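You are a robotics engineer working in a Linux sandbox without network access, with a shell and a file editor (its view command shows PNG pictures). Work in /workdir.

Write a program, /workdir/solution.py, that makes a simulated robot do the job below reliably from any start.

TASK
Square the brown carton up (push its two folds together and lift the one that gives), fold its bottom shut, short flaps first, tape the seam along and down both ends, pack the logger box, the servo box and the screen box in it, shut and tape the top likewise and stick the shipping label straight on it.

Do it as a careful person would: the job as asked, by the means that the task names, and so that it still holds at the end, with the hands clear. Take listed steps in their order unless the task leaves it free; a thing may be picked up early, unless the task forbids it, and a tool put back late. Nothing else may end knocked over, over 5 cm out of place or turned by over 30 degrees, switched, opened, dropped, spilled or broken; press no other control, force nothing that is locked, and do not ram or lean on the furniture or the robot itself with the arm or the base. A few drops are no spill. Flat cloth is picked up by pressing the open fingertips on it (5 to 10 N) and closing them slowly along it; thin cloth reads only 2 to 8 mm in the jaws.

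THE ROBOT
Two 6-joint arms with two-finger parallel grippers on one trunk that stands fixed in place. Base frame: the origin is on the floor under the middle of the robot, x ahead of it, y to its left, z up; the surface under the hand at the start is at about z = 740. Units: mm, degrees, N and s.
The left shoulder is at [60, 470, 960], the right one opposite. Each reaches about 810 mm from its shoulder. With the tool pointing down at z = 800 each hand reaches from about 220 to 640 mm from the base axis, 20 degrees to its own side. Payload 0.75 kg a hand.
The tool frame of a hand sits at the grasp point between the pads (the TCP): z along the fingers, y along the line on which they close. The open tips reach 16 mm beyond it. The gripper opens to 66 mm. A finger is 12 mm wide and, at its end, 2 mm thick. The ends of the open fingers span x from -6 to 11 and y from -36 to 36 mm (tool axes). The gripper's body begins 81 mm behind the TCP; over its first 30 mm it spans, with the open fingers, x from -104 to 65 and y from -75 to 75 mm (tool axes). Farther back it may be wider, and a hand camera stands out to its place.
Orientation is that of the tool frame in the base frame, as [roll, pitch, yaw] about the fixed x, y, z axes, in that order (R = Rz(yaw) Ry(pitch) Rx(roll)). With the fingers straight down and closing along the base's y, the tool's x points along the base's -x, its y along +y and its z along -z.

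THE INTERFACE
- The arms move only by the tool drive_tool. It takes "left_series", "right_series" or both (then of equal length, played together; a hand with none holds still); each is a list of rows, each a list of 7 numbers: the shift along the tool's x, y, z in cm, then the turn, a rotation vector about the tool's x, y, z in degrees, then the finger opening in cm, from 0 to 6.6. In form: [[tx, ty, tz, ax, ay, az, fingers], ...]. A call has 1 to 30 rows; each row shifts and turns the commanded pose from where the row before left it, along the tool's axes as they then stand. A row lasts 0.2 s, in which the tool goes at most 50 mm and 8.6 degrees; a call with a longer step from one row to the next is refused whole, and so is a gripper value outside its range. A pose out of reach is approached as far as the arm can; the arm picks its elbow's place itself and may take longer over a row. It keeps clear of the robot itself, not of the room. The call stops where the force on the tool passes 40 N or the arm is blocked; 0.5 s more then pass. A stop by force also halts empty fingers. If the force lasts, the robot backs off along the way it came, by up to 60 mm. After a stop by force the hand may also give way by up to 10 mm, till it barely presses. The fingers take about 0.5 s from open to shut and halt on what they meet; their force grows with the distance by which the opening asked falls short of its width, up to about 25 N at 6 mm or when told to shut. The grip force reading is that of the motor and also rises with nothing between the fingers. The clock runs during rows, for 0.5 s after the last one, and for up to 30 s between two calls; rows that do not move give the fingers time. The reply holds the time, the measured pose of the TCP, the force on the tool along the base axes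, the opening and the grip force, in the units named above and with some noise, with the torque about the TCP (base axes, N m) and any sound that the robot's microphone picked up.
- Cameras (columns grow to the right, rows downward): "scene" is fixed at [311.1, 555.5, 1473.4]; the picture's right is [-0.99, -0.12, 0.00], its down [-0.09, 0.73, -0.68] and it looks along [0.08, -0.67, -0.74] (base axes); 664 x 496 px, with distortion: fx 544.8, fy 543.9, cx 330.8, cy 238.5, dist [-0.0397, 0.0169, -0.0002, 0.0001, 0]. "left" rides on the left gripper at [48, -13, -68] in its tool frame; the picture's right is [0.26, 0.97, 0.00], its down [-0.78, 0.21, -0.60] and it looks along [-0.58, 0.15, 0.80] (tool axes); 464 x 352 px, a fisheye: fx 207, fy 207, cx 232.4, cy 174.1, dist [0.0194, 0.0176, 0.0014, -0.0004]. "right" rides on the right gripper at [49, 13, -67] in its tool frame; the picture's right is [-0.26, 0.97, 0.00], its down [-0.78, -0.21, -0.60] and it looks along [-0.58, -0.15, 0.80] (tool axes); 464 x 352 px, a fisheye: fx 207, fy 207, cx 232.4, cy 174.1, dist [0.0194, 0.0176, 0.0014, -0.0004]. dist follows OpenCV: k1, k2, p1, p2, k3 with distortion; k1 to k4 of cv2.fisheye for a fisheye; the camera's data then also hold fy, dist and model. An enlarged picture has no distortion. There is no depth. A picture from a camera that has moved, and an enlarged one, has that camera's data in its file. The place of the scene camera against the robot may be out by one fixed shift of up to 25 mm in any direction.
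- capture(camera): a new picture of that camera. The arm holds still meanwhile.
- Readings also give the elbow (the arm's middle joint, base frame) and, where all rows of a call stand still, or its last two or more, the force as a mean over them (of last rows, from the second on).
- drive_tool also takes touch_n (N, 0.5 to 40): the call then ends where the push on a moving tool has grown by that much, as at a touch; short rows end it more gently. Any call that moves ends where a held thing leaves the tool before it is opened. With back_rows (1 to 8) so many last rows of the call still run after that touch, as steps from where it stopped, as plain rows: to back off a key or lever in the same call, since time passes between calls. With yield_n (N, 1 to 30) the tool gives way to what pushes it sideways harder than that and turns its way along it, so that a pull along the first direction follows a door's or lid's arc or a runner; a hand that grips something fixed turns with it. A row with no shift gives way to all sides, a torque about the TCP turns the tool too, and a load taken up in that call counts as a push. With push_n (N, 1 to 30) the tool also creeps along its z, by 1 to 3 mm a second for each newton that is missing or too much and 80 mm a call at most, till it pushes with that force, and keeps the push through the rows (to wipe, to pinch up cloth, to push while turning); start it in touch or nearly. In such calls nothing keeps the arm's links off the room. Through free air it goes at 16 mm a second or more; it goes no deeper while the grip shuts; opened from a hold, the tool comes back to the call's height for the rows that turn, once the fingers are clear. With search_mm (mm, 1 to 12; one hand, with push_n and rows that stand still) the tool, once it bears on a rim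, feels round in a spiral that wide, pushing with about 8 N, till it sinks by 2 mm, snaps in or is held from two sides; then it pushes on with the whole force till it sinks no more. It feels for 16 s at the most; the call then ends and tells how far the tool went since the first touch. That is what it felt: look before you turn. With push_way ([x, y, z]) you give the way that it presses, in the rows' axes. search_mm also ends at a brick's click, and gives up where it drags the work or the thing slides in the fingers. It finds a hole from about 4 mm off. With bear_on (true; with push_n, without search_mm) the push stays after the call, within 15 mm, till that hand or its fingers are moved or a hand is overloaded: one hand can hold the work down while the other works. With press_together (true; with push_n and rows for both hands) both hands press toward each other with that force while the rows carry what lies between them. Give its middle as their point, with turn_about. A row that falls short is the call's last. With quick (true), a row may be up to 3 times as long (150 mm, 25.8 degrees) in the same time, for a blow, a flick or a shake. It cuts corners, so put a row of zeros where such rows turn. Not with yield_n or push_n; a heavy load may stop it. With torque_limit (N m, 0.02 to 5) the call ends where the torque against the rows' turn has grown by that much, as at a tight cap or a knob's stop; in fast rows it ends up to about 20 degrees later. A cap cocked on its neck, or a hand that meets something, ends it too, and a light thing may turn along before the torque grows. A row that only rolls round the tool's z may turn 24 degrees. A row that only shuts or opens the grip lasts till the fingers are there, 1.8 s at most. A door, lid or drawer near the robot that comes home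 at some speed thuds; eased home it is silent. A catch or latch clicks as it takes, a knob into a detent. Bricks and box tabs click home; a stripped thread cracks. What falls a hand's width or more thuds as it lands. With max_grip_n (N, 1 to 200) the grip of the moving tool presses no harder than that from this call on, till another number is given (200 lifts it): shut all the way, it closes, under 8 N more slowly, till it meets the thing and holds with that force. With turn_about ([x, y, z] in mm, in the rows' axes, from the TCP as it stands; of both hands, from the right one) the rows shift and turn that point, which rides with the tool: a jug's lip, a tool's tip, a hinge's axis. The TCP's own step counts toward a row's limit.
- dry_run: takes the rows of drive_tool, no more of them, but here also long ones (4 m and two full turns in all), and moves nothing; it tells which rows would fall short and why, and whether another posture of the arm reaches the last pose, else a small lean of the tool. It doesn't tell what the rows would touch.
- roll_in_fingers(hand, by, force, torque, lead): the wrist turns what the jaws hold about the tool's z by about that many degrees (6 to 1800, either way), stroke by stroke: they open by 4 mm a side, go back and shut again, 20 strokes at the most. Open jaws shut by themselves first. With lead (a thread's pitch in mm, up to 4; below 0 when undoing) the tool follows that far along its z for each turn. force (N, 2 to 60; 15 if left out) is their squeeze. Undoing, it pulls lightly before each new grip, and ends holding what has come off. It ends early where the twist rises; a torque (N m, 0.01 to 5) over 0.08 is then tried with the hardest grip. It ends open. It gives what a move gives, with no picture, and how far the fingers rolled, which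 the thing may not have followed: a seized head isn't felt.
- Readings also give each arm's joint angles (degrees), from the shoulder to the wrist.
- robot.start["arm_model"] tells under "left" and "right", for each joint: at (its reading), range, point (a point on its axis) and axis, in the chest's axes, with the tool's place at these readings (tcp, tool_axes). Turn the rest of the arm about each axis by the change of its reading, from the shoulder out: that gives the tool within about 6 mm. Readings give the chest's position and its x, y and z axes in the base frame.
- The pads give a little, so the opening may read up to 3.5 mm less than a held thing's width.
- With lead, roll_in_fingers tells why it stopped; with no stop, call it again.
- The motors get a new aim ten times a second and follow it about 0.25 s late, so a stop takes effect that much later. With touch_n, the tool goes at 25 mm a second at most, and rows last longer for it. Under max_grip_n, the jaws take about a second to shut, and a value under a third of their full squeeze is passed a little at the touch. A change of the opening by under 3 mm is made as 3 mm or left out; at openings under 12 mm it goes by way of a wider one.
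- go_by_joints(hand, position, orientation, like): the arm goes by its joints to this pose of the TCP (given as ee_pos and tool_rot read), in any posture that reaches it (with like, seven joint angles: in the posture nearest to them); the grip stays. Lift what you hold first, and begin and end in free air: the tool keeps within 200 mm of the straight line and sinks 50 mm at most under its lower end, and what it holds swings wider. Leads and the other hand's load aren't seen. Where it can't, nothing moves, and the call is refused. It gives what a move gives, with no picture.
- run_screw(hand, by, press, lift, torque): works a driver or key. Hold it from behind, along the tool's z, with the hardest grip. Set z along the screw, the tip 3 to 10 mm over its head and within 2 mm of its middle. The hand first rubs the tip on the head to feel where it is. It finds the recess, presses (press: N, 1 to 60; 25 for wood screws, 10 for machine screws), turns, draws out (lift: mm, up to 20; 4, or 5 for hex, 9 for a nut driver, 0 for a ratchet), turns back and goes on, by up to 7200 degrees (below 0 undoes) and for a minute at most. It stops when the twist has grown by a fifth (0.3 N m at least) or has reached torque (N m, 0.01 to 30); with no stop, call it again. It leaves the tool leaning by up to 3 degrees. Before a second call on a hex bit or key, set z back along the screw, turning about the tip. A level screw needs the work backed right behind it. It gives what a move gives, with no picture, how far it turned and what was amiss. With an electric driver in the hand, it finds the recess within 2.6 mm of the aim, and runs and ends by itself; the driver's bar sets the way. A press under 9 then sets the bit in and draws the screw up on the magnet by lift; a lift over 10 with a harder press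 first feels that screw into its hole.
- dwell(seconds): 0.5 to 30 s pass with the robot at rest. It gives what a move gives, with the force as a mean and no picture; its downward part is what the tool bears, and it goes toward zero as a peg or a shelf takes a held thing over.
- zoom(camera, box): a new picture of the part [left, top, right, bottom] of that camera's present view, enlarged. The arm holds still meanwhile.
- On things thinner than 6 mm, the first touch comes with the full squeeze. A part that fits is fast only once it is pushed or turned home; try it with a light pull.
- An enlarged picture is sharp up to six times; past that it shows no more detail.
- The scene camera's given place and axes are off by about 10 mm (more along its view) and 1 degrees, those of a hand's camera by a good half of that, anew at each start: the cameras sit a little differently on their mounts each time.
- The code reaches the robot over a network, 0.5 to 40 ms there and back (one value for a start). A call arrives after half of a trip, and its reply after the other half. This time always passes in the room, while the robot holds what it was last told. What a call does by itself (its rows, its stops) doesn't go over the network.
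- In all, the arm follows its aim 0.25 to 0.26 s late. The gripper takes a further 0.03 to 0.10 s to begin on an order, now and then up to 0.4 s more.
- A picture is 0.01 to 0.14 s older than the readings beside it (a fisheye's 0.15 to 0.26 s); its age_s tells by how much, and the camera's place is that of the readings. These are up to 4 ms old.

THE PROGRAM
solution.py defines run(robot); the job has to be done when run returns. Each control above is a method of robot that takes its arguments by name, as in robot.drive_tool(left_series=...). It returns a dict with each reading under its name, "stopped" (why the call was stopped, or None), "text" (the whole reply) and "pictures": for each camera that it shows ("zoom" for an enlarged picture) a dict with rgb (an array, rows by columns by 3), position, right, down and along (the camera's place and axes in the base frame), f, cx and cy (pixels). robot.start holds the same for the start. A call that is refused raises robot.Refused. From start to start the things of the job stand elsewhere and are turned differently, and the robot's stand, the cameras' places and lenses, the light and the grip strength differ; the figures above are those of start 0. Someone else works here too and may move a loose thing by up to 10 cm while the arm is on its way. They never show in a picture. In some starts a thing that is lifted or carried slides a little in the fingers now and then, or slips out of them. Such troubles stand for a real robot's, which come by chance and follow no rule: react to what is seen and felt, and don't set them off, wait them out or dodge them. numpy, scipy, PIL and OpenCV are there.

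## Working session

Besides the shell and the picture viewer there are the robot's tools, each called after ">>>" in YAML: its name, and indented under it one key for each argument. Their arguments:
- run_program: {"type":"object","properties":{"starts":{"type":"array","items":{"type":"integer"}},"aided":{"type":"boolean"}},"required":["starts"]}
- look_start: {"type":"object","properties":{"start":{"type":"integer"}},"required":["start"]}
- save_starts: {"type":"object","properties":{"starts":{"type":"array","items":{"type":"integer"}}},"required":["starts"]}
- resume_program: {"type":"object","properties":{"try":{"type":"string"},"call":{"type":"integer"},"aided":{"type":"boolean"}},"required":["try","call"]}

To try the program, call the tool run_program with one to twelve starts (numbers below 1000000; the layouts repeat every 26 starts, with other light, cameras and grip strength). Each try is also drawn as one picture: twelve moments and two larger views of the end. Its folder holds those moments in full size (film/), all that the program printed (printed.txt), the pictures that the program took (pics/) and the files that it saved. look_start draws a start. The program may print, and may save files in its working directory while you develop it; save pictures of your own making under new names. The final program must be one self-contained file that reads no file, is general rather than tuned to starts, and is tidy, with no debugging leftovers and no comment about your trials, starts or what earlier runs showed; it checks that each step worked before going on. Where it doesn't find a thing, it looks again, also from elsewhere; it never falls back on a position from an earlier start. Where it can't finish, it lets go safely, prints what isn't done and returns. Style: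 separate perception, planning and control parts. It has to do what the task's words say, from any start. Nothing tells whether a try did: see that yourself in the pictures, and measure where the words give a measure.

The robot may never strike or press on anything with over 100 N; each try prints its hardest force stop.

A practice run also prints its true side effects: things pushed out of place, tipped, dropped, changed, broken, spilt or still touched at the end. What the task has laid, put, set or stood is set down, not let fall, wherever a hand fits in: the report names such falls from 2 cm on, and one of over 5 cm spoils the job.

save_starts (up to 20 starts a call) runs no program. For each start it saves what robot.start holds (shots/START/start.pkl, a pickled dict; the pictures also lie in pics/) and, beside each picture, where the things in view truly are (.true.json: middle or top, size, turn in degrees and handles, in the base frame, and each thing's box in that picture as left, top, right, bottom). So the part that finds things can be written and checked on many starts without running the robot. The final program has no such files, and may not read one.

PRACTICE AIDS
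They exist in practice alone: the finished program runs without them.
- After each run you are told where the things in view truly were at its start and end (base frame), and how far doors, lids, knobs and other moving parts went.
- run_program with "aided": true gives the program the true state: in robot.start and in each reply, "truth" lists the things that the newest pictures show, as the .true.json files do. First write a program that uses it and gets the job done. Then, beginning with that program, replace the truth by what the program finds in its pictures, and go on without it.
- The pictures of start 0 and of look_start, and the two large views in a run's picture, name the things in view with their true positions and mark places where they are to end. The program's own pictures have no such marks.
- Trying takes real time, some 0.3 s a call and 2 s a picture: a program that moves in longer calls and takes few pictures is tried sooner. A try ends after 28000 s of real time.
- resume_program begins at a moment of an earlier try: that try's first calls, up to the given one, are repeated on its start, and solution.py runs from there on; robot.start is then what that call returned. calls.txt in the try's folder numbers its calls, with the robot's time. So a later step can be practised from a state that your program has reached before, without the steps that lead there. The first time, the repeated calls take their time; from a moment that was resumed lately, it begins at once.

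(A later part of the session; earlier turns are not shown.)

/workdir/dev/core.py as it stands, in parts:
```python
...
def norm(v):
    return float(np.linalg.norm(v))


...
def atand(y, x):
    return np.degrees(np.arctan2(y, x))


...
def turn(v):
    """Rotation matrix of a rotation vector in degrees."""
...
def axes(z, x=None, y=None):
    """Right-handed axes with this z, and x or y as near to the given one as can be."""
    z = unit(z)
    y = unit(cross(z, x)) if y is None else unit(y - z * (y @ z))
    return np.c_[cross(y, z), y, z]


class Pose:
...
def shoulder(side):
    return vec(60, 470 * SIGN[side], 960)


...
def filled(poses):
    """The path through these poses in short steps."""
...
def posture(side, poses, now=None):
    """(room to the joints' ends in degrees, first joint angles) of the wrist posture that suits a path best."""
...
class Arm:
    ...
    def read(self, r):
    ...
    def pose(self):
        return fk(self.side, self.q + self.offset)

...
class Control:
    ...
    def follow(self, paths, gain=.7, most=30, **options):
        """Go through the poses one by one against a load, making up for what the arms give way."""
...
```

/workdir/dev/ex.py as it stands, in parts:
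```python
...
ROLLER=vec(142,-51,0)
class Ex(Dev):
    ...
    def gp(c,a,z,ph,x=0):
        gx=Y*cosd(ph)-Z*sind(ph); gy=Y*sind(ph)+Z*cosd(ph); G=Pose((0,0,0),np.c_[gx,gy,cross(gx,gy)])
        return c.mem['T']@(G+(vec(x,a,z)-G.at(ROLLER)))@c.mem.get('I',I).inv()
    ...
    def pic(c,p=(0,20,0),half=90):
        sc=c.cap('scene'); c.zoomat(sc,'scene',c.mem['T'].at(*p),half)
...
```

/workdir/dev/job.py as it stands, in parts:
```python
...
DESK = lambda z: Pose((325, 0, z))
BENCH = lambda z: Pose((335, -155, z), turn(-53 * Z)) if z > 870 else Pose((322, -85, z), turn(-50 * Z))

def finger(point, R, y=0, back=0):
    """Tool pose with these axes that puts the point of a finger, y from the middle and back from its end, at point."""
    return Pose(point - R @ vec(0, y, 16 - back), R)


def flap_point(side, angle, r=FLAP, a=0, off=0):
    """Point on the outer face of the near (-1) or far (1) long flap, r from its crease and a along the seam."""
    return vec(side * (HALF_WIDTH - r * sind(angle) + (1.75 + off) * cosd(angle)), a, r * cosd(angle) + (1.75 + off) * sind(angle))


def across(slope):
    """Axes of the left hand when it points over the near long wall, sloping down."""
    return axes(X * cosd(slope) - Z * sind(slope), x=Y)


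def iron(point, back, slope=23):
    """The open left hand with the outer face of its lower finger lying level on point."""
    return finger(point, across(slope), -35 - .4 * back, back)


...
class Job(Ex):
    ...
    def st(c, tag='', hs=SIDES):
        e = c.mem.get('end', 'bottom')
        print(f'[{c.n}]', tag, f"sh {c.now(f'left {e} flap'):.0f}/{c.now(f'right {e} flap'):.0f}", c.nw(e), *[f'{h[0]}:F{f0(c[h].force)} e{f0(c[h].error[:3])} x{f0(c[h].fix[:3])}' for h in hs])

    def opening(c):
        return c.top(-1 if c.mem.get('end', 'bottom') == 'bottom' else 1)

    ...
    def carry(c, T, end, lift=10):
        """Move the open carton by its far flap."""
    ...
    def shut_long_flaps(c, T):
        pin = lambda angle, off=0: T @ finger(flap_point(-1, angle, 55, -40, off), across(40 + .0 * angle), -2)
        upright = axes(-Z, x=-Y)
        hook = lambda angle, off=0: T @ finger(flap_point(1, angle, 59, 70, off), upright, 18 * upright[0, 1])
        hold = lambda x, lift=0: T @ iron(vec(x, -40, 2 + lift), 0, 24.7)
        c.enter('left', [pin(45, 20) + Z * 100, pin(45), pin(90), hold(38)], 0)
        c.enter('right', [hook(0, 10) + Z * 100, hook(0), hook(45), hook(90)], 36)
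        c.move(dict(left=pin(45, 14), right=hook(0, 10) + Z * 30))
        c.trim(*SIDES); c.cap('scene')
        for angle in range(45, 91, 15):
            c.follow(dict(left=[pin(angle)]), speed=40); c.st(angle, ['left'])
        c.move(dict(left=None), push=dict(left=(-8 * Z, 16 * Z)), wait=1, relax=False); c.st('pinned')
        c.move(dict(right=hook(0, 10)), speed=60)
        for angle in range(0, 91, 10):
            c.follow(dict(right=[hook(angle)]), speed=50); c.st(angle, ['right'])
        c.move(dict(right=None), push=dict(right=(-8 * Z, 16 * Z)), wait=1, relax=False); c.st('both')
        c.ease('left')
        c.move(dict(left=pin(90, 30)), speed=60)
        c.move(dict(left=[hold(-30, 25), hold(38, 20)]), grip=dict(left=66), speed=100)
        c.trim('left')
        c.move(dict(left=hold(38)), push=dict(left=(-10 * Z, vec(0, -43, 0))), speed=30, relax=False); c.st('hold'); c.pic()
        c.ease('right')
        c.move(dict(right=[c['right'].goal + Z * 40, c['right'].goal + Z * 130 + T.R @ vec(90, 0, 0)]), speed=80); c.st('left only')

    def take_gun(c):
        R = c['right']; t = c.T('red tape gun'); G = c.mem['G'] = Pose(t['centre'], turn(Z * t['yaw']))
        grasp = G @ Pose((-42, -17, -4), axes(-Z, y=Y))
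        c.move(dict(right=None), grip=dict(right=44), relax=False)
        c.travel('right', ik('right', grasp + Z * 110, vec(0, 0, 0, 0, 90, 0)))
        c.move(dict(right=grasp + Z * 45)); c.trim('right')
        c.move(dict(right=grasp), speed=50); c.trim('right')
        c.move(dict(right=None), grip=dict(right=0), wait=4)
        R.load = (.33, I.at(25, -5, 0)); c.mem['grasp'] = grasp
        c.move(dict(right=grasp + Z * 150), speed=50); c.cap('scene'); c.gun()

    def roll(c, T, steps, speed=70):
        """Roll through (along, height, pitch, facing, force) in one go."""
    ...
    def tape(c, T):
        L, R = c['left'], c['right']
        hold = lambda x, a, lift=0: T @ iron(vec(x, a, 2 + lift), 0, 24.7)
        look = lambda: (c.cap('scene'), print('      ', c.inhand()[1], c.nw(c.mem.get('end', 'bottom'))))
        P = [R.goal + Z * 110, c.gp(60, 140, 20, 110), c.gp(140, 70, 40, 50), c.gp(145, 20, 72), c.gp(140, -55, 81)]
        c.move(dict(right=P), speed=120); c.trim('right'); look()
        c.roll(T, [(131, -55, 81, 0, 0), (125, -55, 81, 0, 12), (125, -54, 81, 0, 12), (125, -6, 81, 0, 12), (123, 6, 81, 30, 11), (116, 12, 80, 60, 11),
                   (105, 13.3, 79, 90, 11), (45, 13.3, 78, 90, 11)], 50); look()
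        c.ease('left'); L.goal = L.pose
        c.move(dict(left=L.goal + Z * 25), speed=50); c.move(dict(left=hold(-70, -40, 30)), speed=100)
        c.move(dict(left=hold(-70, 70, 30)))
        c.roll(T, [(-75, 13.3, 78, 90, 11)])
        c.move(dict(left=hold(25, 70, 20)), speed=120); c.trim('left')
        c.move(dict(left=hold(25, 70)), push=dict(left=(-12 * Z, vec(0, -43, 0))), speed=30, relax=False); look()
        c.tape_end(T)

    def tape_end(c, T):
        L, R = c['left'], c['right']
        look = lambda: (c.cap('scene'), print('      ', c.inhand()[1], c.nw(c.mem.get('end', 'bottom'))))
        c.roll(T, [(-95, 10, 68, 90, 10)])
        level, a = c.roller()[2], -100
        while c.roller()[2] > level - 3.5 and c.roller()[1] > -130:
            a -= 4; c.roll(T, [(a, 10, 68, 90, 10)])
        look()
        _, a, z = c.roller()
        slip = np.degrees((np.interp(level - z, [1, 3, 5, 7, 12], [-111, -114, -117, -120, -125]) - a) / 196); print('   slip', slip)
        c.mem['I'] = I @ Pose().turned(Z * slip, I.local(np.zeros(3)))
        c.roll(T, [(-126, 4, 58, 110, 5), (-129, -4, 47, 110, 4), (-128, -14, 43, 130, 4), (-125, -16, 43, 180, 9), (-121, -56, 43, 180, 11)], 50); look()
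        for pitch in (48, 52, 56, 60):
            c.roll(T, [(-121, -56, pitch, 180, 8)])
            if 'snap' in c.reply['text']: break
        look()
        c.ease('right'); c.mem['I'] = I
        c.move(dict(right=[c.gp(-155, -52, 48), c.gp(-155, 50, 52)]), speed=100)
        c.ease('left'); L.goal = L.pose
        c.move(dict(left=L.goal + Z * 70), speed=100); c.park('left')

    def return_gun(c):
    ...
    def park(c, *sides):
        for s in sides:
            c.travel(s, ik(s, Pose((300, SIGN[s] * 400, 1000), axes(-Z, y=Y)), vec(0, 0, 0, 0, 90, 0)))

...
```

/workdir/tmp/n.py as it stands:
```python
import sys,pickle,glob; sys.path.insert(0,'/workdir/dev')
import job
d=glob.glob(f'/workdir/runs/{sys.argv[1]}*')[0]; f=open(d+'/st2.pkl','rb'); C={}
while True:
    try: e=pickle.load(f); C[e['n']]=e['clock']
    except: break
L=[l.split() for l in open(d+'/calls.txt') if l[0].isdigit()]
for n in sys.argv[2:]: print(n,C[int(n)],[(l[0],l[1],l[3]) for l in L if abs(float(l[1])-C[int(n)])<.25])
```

>>> resume_program:
  try: "088_start0"
  call: 382
  aided: true

```text
start 0: the program crashed; ended at 662 s after 88 calls; force stops 1, the hardest at 40 N; side effects: parcel gun is still touched; parcel back top is still touched; parcel front top is still touched; picture: runs/089_start0/film.png
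truly, at the start (base frame, mm): brown carton middle [324.0, -44.0, 742.0], turned -94.0 degrees; logger box middle [542.0, 143.0, 760.0], turned -27.0 degrees; brown carton inside top [284.0, -41.0, 818.0], turned -94.0 degrees; servo box middle [605.0, -196.0, 757.0], turned 141.0 degrees; screen box middle [520.0, -31.0, 755.0], turned 75.0 degrees; shipping label middle [539.0, -321.0, 815.0], turned -87.0 degrees; brown carton back top flap middle [396.0, -200.0, 751.0], turned to 0.0 degrees (shut 90.0, open 0.0); brown carton back wall middle [312.0, -194.0, 751.0], turned to 178.0 degrees (shut 90.0, open 0.0); brown carton back bottom flap middle [229.0, -187.0, 751.0], turned to 0.0 degrees (shut 90.0, open 0.0); brown carton front top flap middle [407.0, -51.0, 742.0], turned to 0.0 degrees (shut 90.0, open 0.0); label feeder middle [565.0, -320.0, 777.0], turned -87.0 degrees; brown carton left top flap middle [406.0, -15.0, 748.0], turned to 0.0 degrees (shut 90.0, open 0.0); brown carton left wall middle [327.0, -9.0, 748.0], turned to 2.0 degrees (shut 90.0, open 0.0); brown carton front bottom flap middle [240.0, -38.0, 742.0], turned to 0.0 degrees (shut 90.0, open 0.0); brown carton left bottom flap middle [247.0, -3.0, 748.0], turned to 0.0 degrees (shut 90.0, open 0.0); red tape gun middle [458.0, -501.0, 769.0], turned 3.0 degrees
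truly, at the end (base frame, mm): brown carton middle [274.0, -28.0, 787.0], turned 41.0 degrees; servo box middle [363.0, -87.0, 763.0], turned 41.0 degrees; screen box middle [314.0, -112.0, 801.0], turned -48.0 degrees; shipping label middle [539.0, -321.0, 815.0], turned -87.0 degrees; brown carton back top flap middle [349.0, -116.0, 834.0], turned to 88.9 degrees (shut 90.0, open 0.0); red tape gun middle [444.0, 18.0, 913.0], turned 36.0 degrees; brown carton front top flap middle [299.0, -57.0, 834.0], turned to 88.9 degrees (shut 90.0, open 0.0); brown carton back wall middle [374.0, -145.0, 787.0], turned to 89.4 degrees (shut 90.0, open 0.0); brown carton left wall middle [240.0, -160.0, 787.0], turned to 90.6 degrees (shut 90.0, open 0.0); brown carton right top flap middle [379.0, -38.0, 829.0], turned to 89.6 degrees (shut 90.0, open 0.0); brown carton front bottom flap middle [299.0, -57.0, 742.0], turned to 90.0 degrees (shut 90.0, open 0.0); brown carton right wall middle [409.0, -13.0, 787.0], turned to 90.6 degrees (shut 90.0, open 0.0); label feeder middle [565.0, -320.0, 777.0], turned -87.0 degrees; carton leaflet middle [792.0, 33.0, 873.0], turned -89.0 degrees; yellow cloth middle [577.0, 343.0, 763.0], its own corners [[670.0, 352.0, 741.0], [631.0, 289.0, 741.0], [522.0, 301.0, 741.0], [547.0, 438.0, 750.0]], 22% lying open
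truly, parts that move: brown carton back top flap turns from 90 (shut) to 0 (open) degrees: 0 at the start, -1.1 to 90.3 on the way, 88.9 at the end; brown carton back wall turns from 90 (shut) to 0 (open) degrees: 178 at the start, 89.4 to 178 on the way, 89.4 at the end; brown carton back bottom flap turns from 90 (shut) to 0 (open) degrees: 0 at the start, 0 to 89.9 on the way, 89.9 at the end; brown carton front top flap turns from 90 (shut) to 0 (open) degrees: 0 at the start, 0 to 90.3 on the way, 88.9 at the end; brown carton left top flap turns from 90 (shut) to 0 (open) degrees: 0 at the start, 0 to 94.2 on the way, 89.6 at the end; brown carton left wall turns from 90 (shut) to 0 (open) degrees: 2 at the start, 2 to 90.6 on the way, 90.6 at the end; brown carton front bottom flap turns from 90 (shut) to 0 (open) degrees: 0 at the start, 0 to 90 on the way, 90 at the end; brown carton left bottom flap turns from 90 (shut) to 0 (open) degrees: 0 at the start, 0 to 89.7 on the way, 89.7 at the end
[8 -1 8] e[-1 1 -1] x[-26 17 -3]
[455] 70 sh 90/90 long 90.3/72.5 sw 89.9 90.6 [374 -145 788] y41.0 r:F[4 -3 7] e[-3 2 -1] x[-24 15 -3]
[456] 80 sh 90/90 long 90.3/81.7 sw 89.9 90.6 [374 -145 788] y41.0 r:F[5 1 8] e[-5 4 1] x[-20 12 -3]
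[457] 90 sh 90/90 long 90.3/90.1 sw 89.9 90.6 [374 -145 788] y41.0 r:F[4 -3 11] e[-5 3 2] x[-17 10 -4]
[458] both sh 90/90 long 90.3/90.3 sw 89.9 90.6 [374 -145 788] y41.0 l:F[0 -3 10] e[-0 0 -2] x[1 2 -2] r:F[-4 -9 16] e[-5 3 1] x[-17 10 -4]
[462] hold sh 90/90 long 90.3/90.3 sw 89.9 90.6 [374 -145 787] y41.0 l:F[-3 9 17] e[-2 2 -2] x[-0 -0 1] r:F[-2 -7 16] e[-5 3 1] x[-17 10 -4]
[465] left only sh 90/90 long 90.0/90.0 sw 89.9 90.6 [374 -145 787] y41.0 l:F[-3 9 16] e[-2 2 -1] x[-0 -0 1] r:F[-1 -1 -2] e[0 -0 -1] x[0 0 0]
     box [324 -87 787] u[0.75, 0.66, -0.0] v[0.0, 0.0, 1.0] th91 bot(f,r,b,l) 90 90 - - top 90 90 90 90 res 0.8
   travel right 1 1 hops [ -7.9  10.8 113.4   0.   55.8 -10.9]
     gun  c[460 -499 890] y4.0 t38 in hand: c[-44 19 24] h[31 1 -33]
       pv37 ip0.1 roller[2 142 -56] ph81 ax[-0.0, 1.0] long 89.9/89.9 sw 89.9 90.6 [374 -145 787] y41.0
[485] STOP stopped in row 3 (right hand): the force on the tool passed its limit at 40 N (the readings are from after the
[485] >> heard: rip
Traceback (most recent call last):
  File "solution.py", line 7, in run
    c.tape(T); c.return_gun(); c.park(*SIDES); c.pic((0,0,0),90); c.opening()
    ~~~~~~^^^
  File "/workdir/dev/job.py", line 190, in tape
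    c.roll(T, [(131, -55, 81, 0, 0), (125, -55, 81, 0, 12), (125, -54, 81, 0, 12), (125, -6, 81, 0, 12), (123, 6, 81, 30, 11), (116, 12, 80, 60, 11),
    ~~~~~~^^^^^^^^^^^^^^^^^^^^^^^^^^^^^^^^^^^^^^^^^^^^^^^^^^^^^^^^^^^^^^^^^^^^^^^^^^^^^^^^^^^^^^^^^^^^^^^^^^^^^^^^^^^^^^^^^^^^^^^^^^^^^^^^^^^^^^^^^^^
  File "/workdir/dev/job.py", line 180, in roll
    if not c.move(dict(right=poses), push=dict(right=(pushes, c.mem.get('I', I).at(ROLLER))), speed=speed, relax=False): raise Failed('gun stopped')
                                                                                                                         ^^^^^^^^^^^^^^^^^^^^^^^^^^^
core.Failed: gun stopped
```

```bash
cd /workdir; head -32 runs/089_start0/printed.txt | cut -c1-190; cat > tmp/h.py <<'E'
import pickle,sys,glob
sys.path.insert(0,'/workdir/dev')
from job import *
f=open(glob.glob(f'/workdir/runs/{sys.argv[1]}*')[0]+'/st2.pkl','rb')
while True:
    try: e=pickle.load(f)
    except: break
    if not int(sys.argv[2])<=e['n']<=int(sys.argv[3]): continue
    R=e['arms']['right']; T=e['mem']['T']; G=T.inv()@R.pose@I
    print(e['n'],f0(R.q),f1(G.at(ROLLER)),round(atand(-G.R[2,0],G.R[1,0])),f0(R.force),f1(R.moment),f0(R.fix))
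E
python3 tmp/h.py 089 480 490; python3 tmp/n.py 089 484
```

```text
resumed; match 0.07 call 397
[398] open sh 91/88 long 38.5/0.2 sw 89.9 90.6 [412 -1 787] y92.0 l:F[-1 2 1] e[2 0 4] x[0 0 0]
[400] clear sh 91/86 long 38.6/0.2 sw 89.9 90.6 [412 -1 787] y92.0 l:F[8 -8 -2] e[2 0 0] x[2 0 1]
[401] out sh 91/87 long 38.7/0.2 sw 89.9 90.6 [412 -1 787] y92.0 l:F[-2 1 -0] e[0 2 3] x[2 0 1]
   room 29   travel left 1 2 hops [ 77.1   3.7 120.1 -76.3  67.9  28.7]
[408] held sh 91/87 long 41.7/0.2 sw 89.9 90.6 [412 -1 787] y92.0 l:F[-0 -2 8] e[0 0 -0] x[0 -1 1] r:F[-6 -4 5] e[3 1 0] x[10 -5 -3]
[409] open sh 88/87 long 41.5/0.2 sw 89.9 90.6 [415 0 788] y92.0 r:F[-0 1 -0] e[-1 2 2] x[0 0 0]
[411] clear sh 85/87 long 40.7/0.2 sw 89.9 90.6 [420 6 788] y95.0 r:F[-4 -3 -1] e[9 -0 3] x[7 -1 2]
[412] out sh 85/87 long 40.7/0.2 sw 89.9 90.6 [420 6 788] y95.0 r:F[2 0 -0] e[7 1 2] x[7 -1 2]
[413] 50 sh 86/87 long 48.7/0.2 sw 89.9 90.6 [420 6 788] y95.0 l:F[-3 11 8] e[4 2 2] x[-3 -2 -0]
[414] 60 sh 87/88 long 59.7/0.2 sw 89.9 90.6 [420 6 788] y95.0 l:F[-0 11 8] e[5 3 0] x[-7 -4 -0]
[415] 70 sh 88/89 long 70.6/0.2 sw 89.9 90.6 [420 6 788] y95.0 l:F[0 11 10] e[5 3 -1] x[-10 -7 0]
[416] 80 sh 89/89 long 80.6/0.2 sw 89.9 90.6 [420 6 788] y95.0 l:F[0 10 7] e[4 3 -1] x[-13 -9 1]
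[417] 90 sh 90/90 long 90.0/0.2 sw 89.9 90.6 [420 6 788] y95.0 l:F[-1 16 13] e[2 1 0] x[-15 -10 0]
   travel left 1 1 hops [ 16.3 -19.4 121.6  -0.   77.8  16.3]
   travel right 1 1 hops [ 16.3 -19.4 121.6   0.   77.8  16.3]
     box [343 0 788] u[-0.08, 1.0, 0.0] v[0.0, 0.0, 1.0] th91 bot(f,r,b,l) - 90 - 90 top 50 88 0 86 res 0.7
   room 30   travel right 1 1 hops [ 45.   35.7  61.3  24.9  64.7 -56.7]
   pinched 2.5 24.8
     box [324 -87 788] u[0.76, 0.66, -0.0] v[0.0, -0.0, 1.0] th91 bot(f,r,b,l) 90 90 - - top 49 87 0 86 res 0.7
   room 25   travel left 1 2 hops [ 77.6  17.3  92.4 -44.   31.8 -31.3]
   room 27   travel right 2 2 hops [46.  36.3 45.7  0.  98.   5. ]
[442] 45 sh 86/87 long 49.4/0.3 sw 89.9 90.6 [374 -145 787] y41.0 l:F[-3 10 4] e[1 -1 -1] x[-1 1 1]
[443] 60 sh 87/88 long 60.0/0.3 sw 89.9 90.6 [374 -145 787] y41.0 l:F[-4 12 5] e[-1 0 0] x[0 0 0]
[444] 75 sh 88/89 long 73.8/0.3 sw 89.9 90.6 [374 -145 787] y41.0 l:F[-5 11 7] e[-1 0 1] x[1 0 -0]
[445] 90 sh 89/90 long 86.0/0.3 sw 89.9 90.6 [374 -145 787] y41.0 l:F[-4 11 9] e[0 -2 3] x[1 2 -2]
[446] pinned sh 90/90 long 90.3/0.3 sw 89.9 90.6 [374 -145 788] y41.0 l:F[0 -4 9] e[-0 -0 -1] x[1 2 -2] r:F[-2 -2 -3] e[0 -1 0] x[0 0 0]
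[448] 0 sh 90/90 long 90.3/0.3 sw 89.9 90.6 [374 -145 788] y41.0 r:F[-8 -9 1] e[-1 -1 -1] x[1 0 1]
[449] 10 sh 90/90 long 90.3/1.8 sw 89.9 90.6 [374 -145 788] y41.0 r:F[-10 -14 -2] e[5 -5 -1] x[-2 4 2]
[450] 20 sh 90/90 long 90.3/7.1 sw 89.9 90.6 [374 -145 788] y41.0 r:F[-12 -18 -1] e[9 -7 0] x[-9 9 1]
[451] 30 sh 90/90 long 90.3/14.6 sw 89.9 90.6 [374 -145 788] y41.0 r:F[-10 -21 2] e[12 -8 3] x[-17 14 -1]
[452] 40 sh 90/90 long 90.3/30.4 sw 89.9 90.6 [374 -145 788] y41.0 r:F[2 -6 5] e[9 -4 3] x[-23 17 -3]
480 [38 53 37 53 86 77] [-0.6 134.8 -56.8] 82 [4 4 -4] [-0.2 0.1 0.1] [-1 0 1 0 0 -0]
481 [38 53 38 53 86 75] [-0.5 140.9 -60.6] 81 [19 15 -4] [-0.0 0.0 -0.1] [0 1 3 1 -1 0]
482 [38 53 37 53 86 76] [-0.9 137.4 -56.3] 82 [16 12 -4] [-0.0 0.3 0.2] [0 0 7 1 -1 0]
483 [38 53 37 53 86 76] [0.3 139.7 -55.4] 81 [1 1 -7] [0.1 0.2 0.1] [1 0 8 1 -1 0]
484 [38 53 37 53 86 76] [0.3 139.7 -55.4] 81 [1 1 -7] [0.1 0.2 0.1] [1 0 8 1 -1 0]
485 [38 51 43 53 85 75] [0.2 122.2 -66.5] 84 [-18 -14 -6] [0.2 0.1 -0.2] [1 0 8 1 -1 0]
484 660.8 [('468', '660.8', 'drive_tool'), ('469', '660.8', 'capture')]
```

```bash
cd /workdir; cat > tmp/s11.py <<'E'
import sys; sys.path.insert(0,'/workdir/dev')
from job import *
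class C(Job):
    def __init__(s): s.mem={}
c=C()
def qs(h,P):
    m,q=posture(h,P); Q=[]
    if q is None: return -99,0,0
    for p in filled(P):
        q=ik(h,p,q,None)
        if q is None: return -99,0,0
        Q.append(q)
    return m,min(q[2] for q in Q),min(abs(q[4]) for q in Q)
for z in (833,906):
  out=[]
  for th in (26,32,38,44,50,56,62):
    for x in range(290,381,15):
      for y in range(-180,-50,20):
        T=c.mem['T']=Pose((x,y,z),turn(-th*Z))
        if T.at(-78,-113,0)[0]<(190 if z==906 else 175): continue
        body=min(norm(c.gp(a,zz,43).at(20,43,-127)-vec(58,-488,914)) for a,zz in ((-130,-10),(-122,-52)))-194
        if body<0: continue
        pin = lambda angle, off=0: T @ finger(flap_point(-1, angle, 55, -40, off), across(40), -2)
        upright = axes(-Z, x=-Y)
        hook = lambda angle, off=0: T @ finger(flap_point(1, angle, 59, 70, off), upright, 18 * upright[0, 1])
        hold = lambda x,a, lift=0: T @ iron(vec(x, a, 2 + lift), 0, 24.7)
        r=dict(far=qs('right',[c.gp(132,-48,78),c.gp(125,-6,78),c.gp(105,13,78)]))
        if r['far'][1]<44: continue
        r.update(L=qs('left',[pin(45,20)+Z*50,pin(45),pin(90),hold(38,-40,20),hold(38,-40),hold(-70,70,30),hold(25,70),hold(25,70,60)]),
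          hook=qs('right',[hook(0,10)+Z*30,hook(0),hook(90)]),
          tape=qs('right',[c.gp(105,13,79),c.gp(0,13,78),c.gp(-75,13,78),c.gp(-115,13,66),c.gp(-130,-10,43),c.gp(-122,-52,43),c.gp(-122,-52,56)]))
        r['body']=(body,norm((c.gp(-130,-10,43).at(0,0,-200)-shoulder('right'))[:2]))
        score=min(body,r['L'][0],r['hook'][0],r['tape'][0]+4,r['far'][0],(r['far'][1]-40)*1.3,(r['L'][1]-30))
        out.append((round(score),th,x,y,*[k+f0(v) for k,v in r.items()]))
  for o in sorted(out,key=lambda o:-o[0])[:9]: print(z,*o)
E
python3 tmp/s11.py
```

```text
833 14 50 320 -100 far[28 56 80] L[23 78 14] hook[30 66 70] tape[10 60 62] body[20 108]
833 14 50 335 -120 far[27 56 82] L[19 70 12] hook[31 67 69] tape[12 59 67] body[14 117]
833 13 50 320 -80 far[24 50 80] L[21 85 15] hook[26 60 73] tape[12 54 57] body[34 117]
833 13 50 335 -100 far[24 50 82] L[22 77 12] hook[28 61 72] tape[12 54 63] body[27 122]
833 12 44 320 -120 far[27 55 85] L[18 67 20] hook[33 68 68] tape[15 58 74] body[12 136]
833 12 44 335 -140 far[27 54 88] L[13 57 19] hook[34 69 67] tape[17 58 78] body[12 152]
833 12 50 350 -140 far[27 55 84] L[14 60 10] hook[32 67 68] tape[14 58 72] body[12 131]
833 12 50 350 -120 far[24 50 84] L[18 68 10] hook[29 62 71] tape[14 53 68] body[23 132]
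833 11 38 320 -140 far[27 54 90] L[11 53 28] hook[36 71 65] tape[22 58 83] body[15 175]
906 19 56 335 -160 far[35 58 85] L[19 54 6] hook[36 67 76] tape[15 60 77] body[41 82]
906 18 56 335 -140 far[36 54 84] L[23 63 4] hook[34 63 78] tape[16 56 71] body[51 84]
906 15 50 335 -160 far[30 52 90] L[17 49 13] hook[35 65 76] tape[20 54 86] body[45 118]
906 13 56 335 -180 far[34 62 86] L[14 43 7] hook[37 72 74] tape[16 63 84] body[33 85]
906 9 56 350 -180 far[32 56 88] L[12 39 6] hook[36 67 75] tape[17 58 84] body[39 100]
906 9 62 365 -160 far[35 53 84] L[9 52 2] hook[33 61 78] tape[16 55 66] body[54 83]
906 8 50 335 -140 far[30 46 90] L[22 59 12] hook[33 60 78] tape[20 49 81] body[53 116]
906 8 56 335 -120 far[33 49 84] L[8 70 4] hook[32 57 80] tape[17 51 63] body[62 90]
906 6 44 335 -160 far[24 44 95] L[14 42 20] hook[34 62 76] tape[19 47 93] body[53 155]
```

```bash
cd /workdir; python3 - <<'E'
s=open('dev/job.py').read()
s=s.replace("BENCH = lambda z: Pose((335, -155, z), turn(-53 * Z)) if z > 870 else Pose((322, -85, z), turn(-50 * Z))","BENCH = lambda z: Pose((333, -160, z), turn(-52 * Z)) if z > 870 else Pose((326, -110, z), turn(-48 * Z))")
s=s.replace("c.gp(145, 20, 72), c.gp(140, -55, 81)]","c.gp(145, 20, 72), c.gp(138, -49, 78)]")
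s=s.replace("[(131, -55, 81, 0, 0), (125, -55, 81, 0, 12), (125, -54, 81, 0, 12), (125, -6, 81, 0, 12), (123, 6, 81, 30, 11), (116, 12, 80, 60, 11),","[(131, -49, 78, 0, 0), (125, -49, 79, 0, 10), (125, -48, 79, 0, 10), (125, -6, 79, 0, 11), (123, 6, 79, 30, 11), (116, 12, 79, 60, 11),")
s=s.replace("-56, 43","-52, 43").replace("(-121, -56, pitch","(-121, -52, pitch").replace("c.gp(-155, -52, 48)","c.gp(-155, -46, 50)")
s=s.replace("c.cap('scene'); c.gun()\n\n    def roll","c.cap('scene'); c.gun()\n\n    def roll")
s=s.replace("c.follow(dict(right=[hook(angle)]), speed=50); c.st(angle, ['right'])","c.follow(dict(right=[hook(angle)]), speed=50)").replace("c.follow(dict(left=[pin(angle)]), speed=40); c.st(angle, ['left'])","c.follow(dict(left=[pin(angle)]), speed=40)")
open('dev/job.py','w').write(s)
E
cat > solution.py <<'E'
import sys; sys.path.insert(0,'/workdir/dev')
from job import *
def run(robot):
    c=Job(robot,0); T=c.opening()
    c.carry(T,BENCH(T.p[2]),4); T=c.opening(); c.shut_long_flaps(T); T=c.opening(); c.take_gun()
    c.tape(T); c.return_gun(); c.park(*SIDES); c.pic((0,0,0),90); c.opening()
E
python3 tmp/n.py 089 423 424 425
```

```text
423 580.2 [('407', '580.2', 'go_by_joints'), ('408', '580.2', 'capture')]
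424 581.2 [('409', '581.2', 'drive_tool')]
425 583.1 [('410', '583.1', 'go_by_joints')]
```

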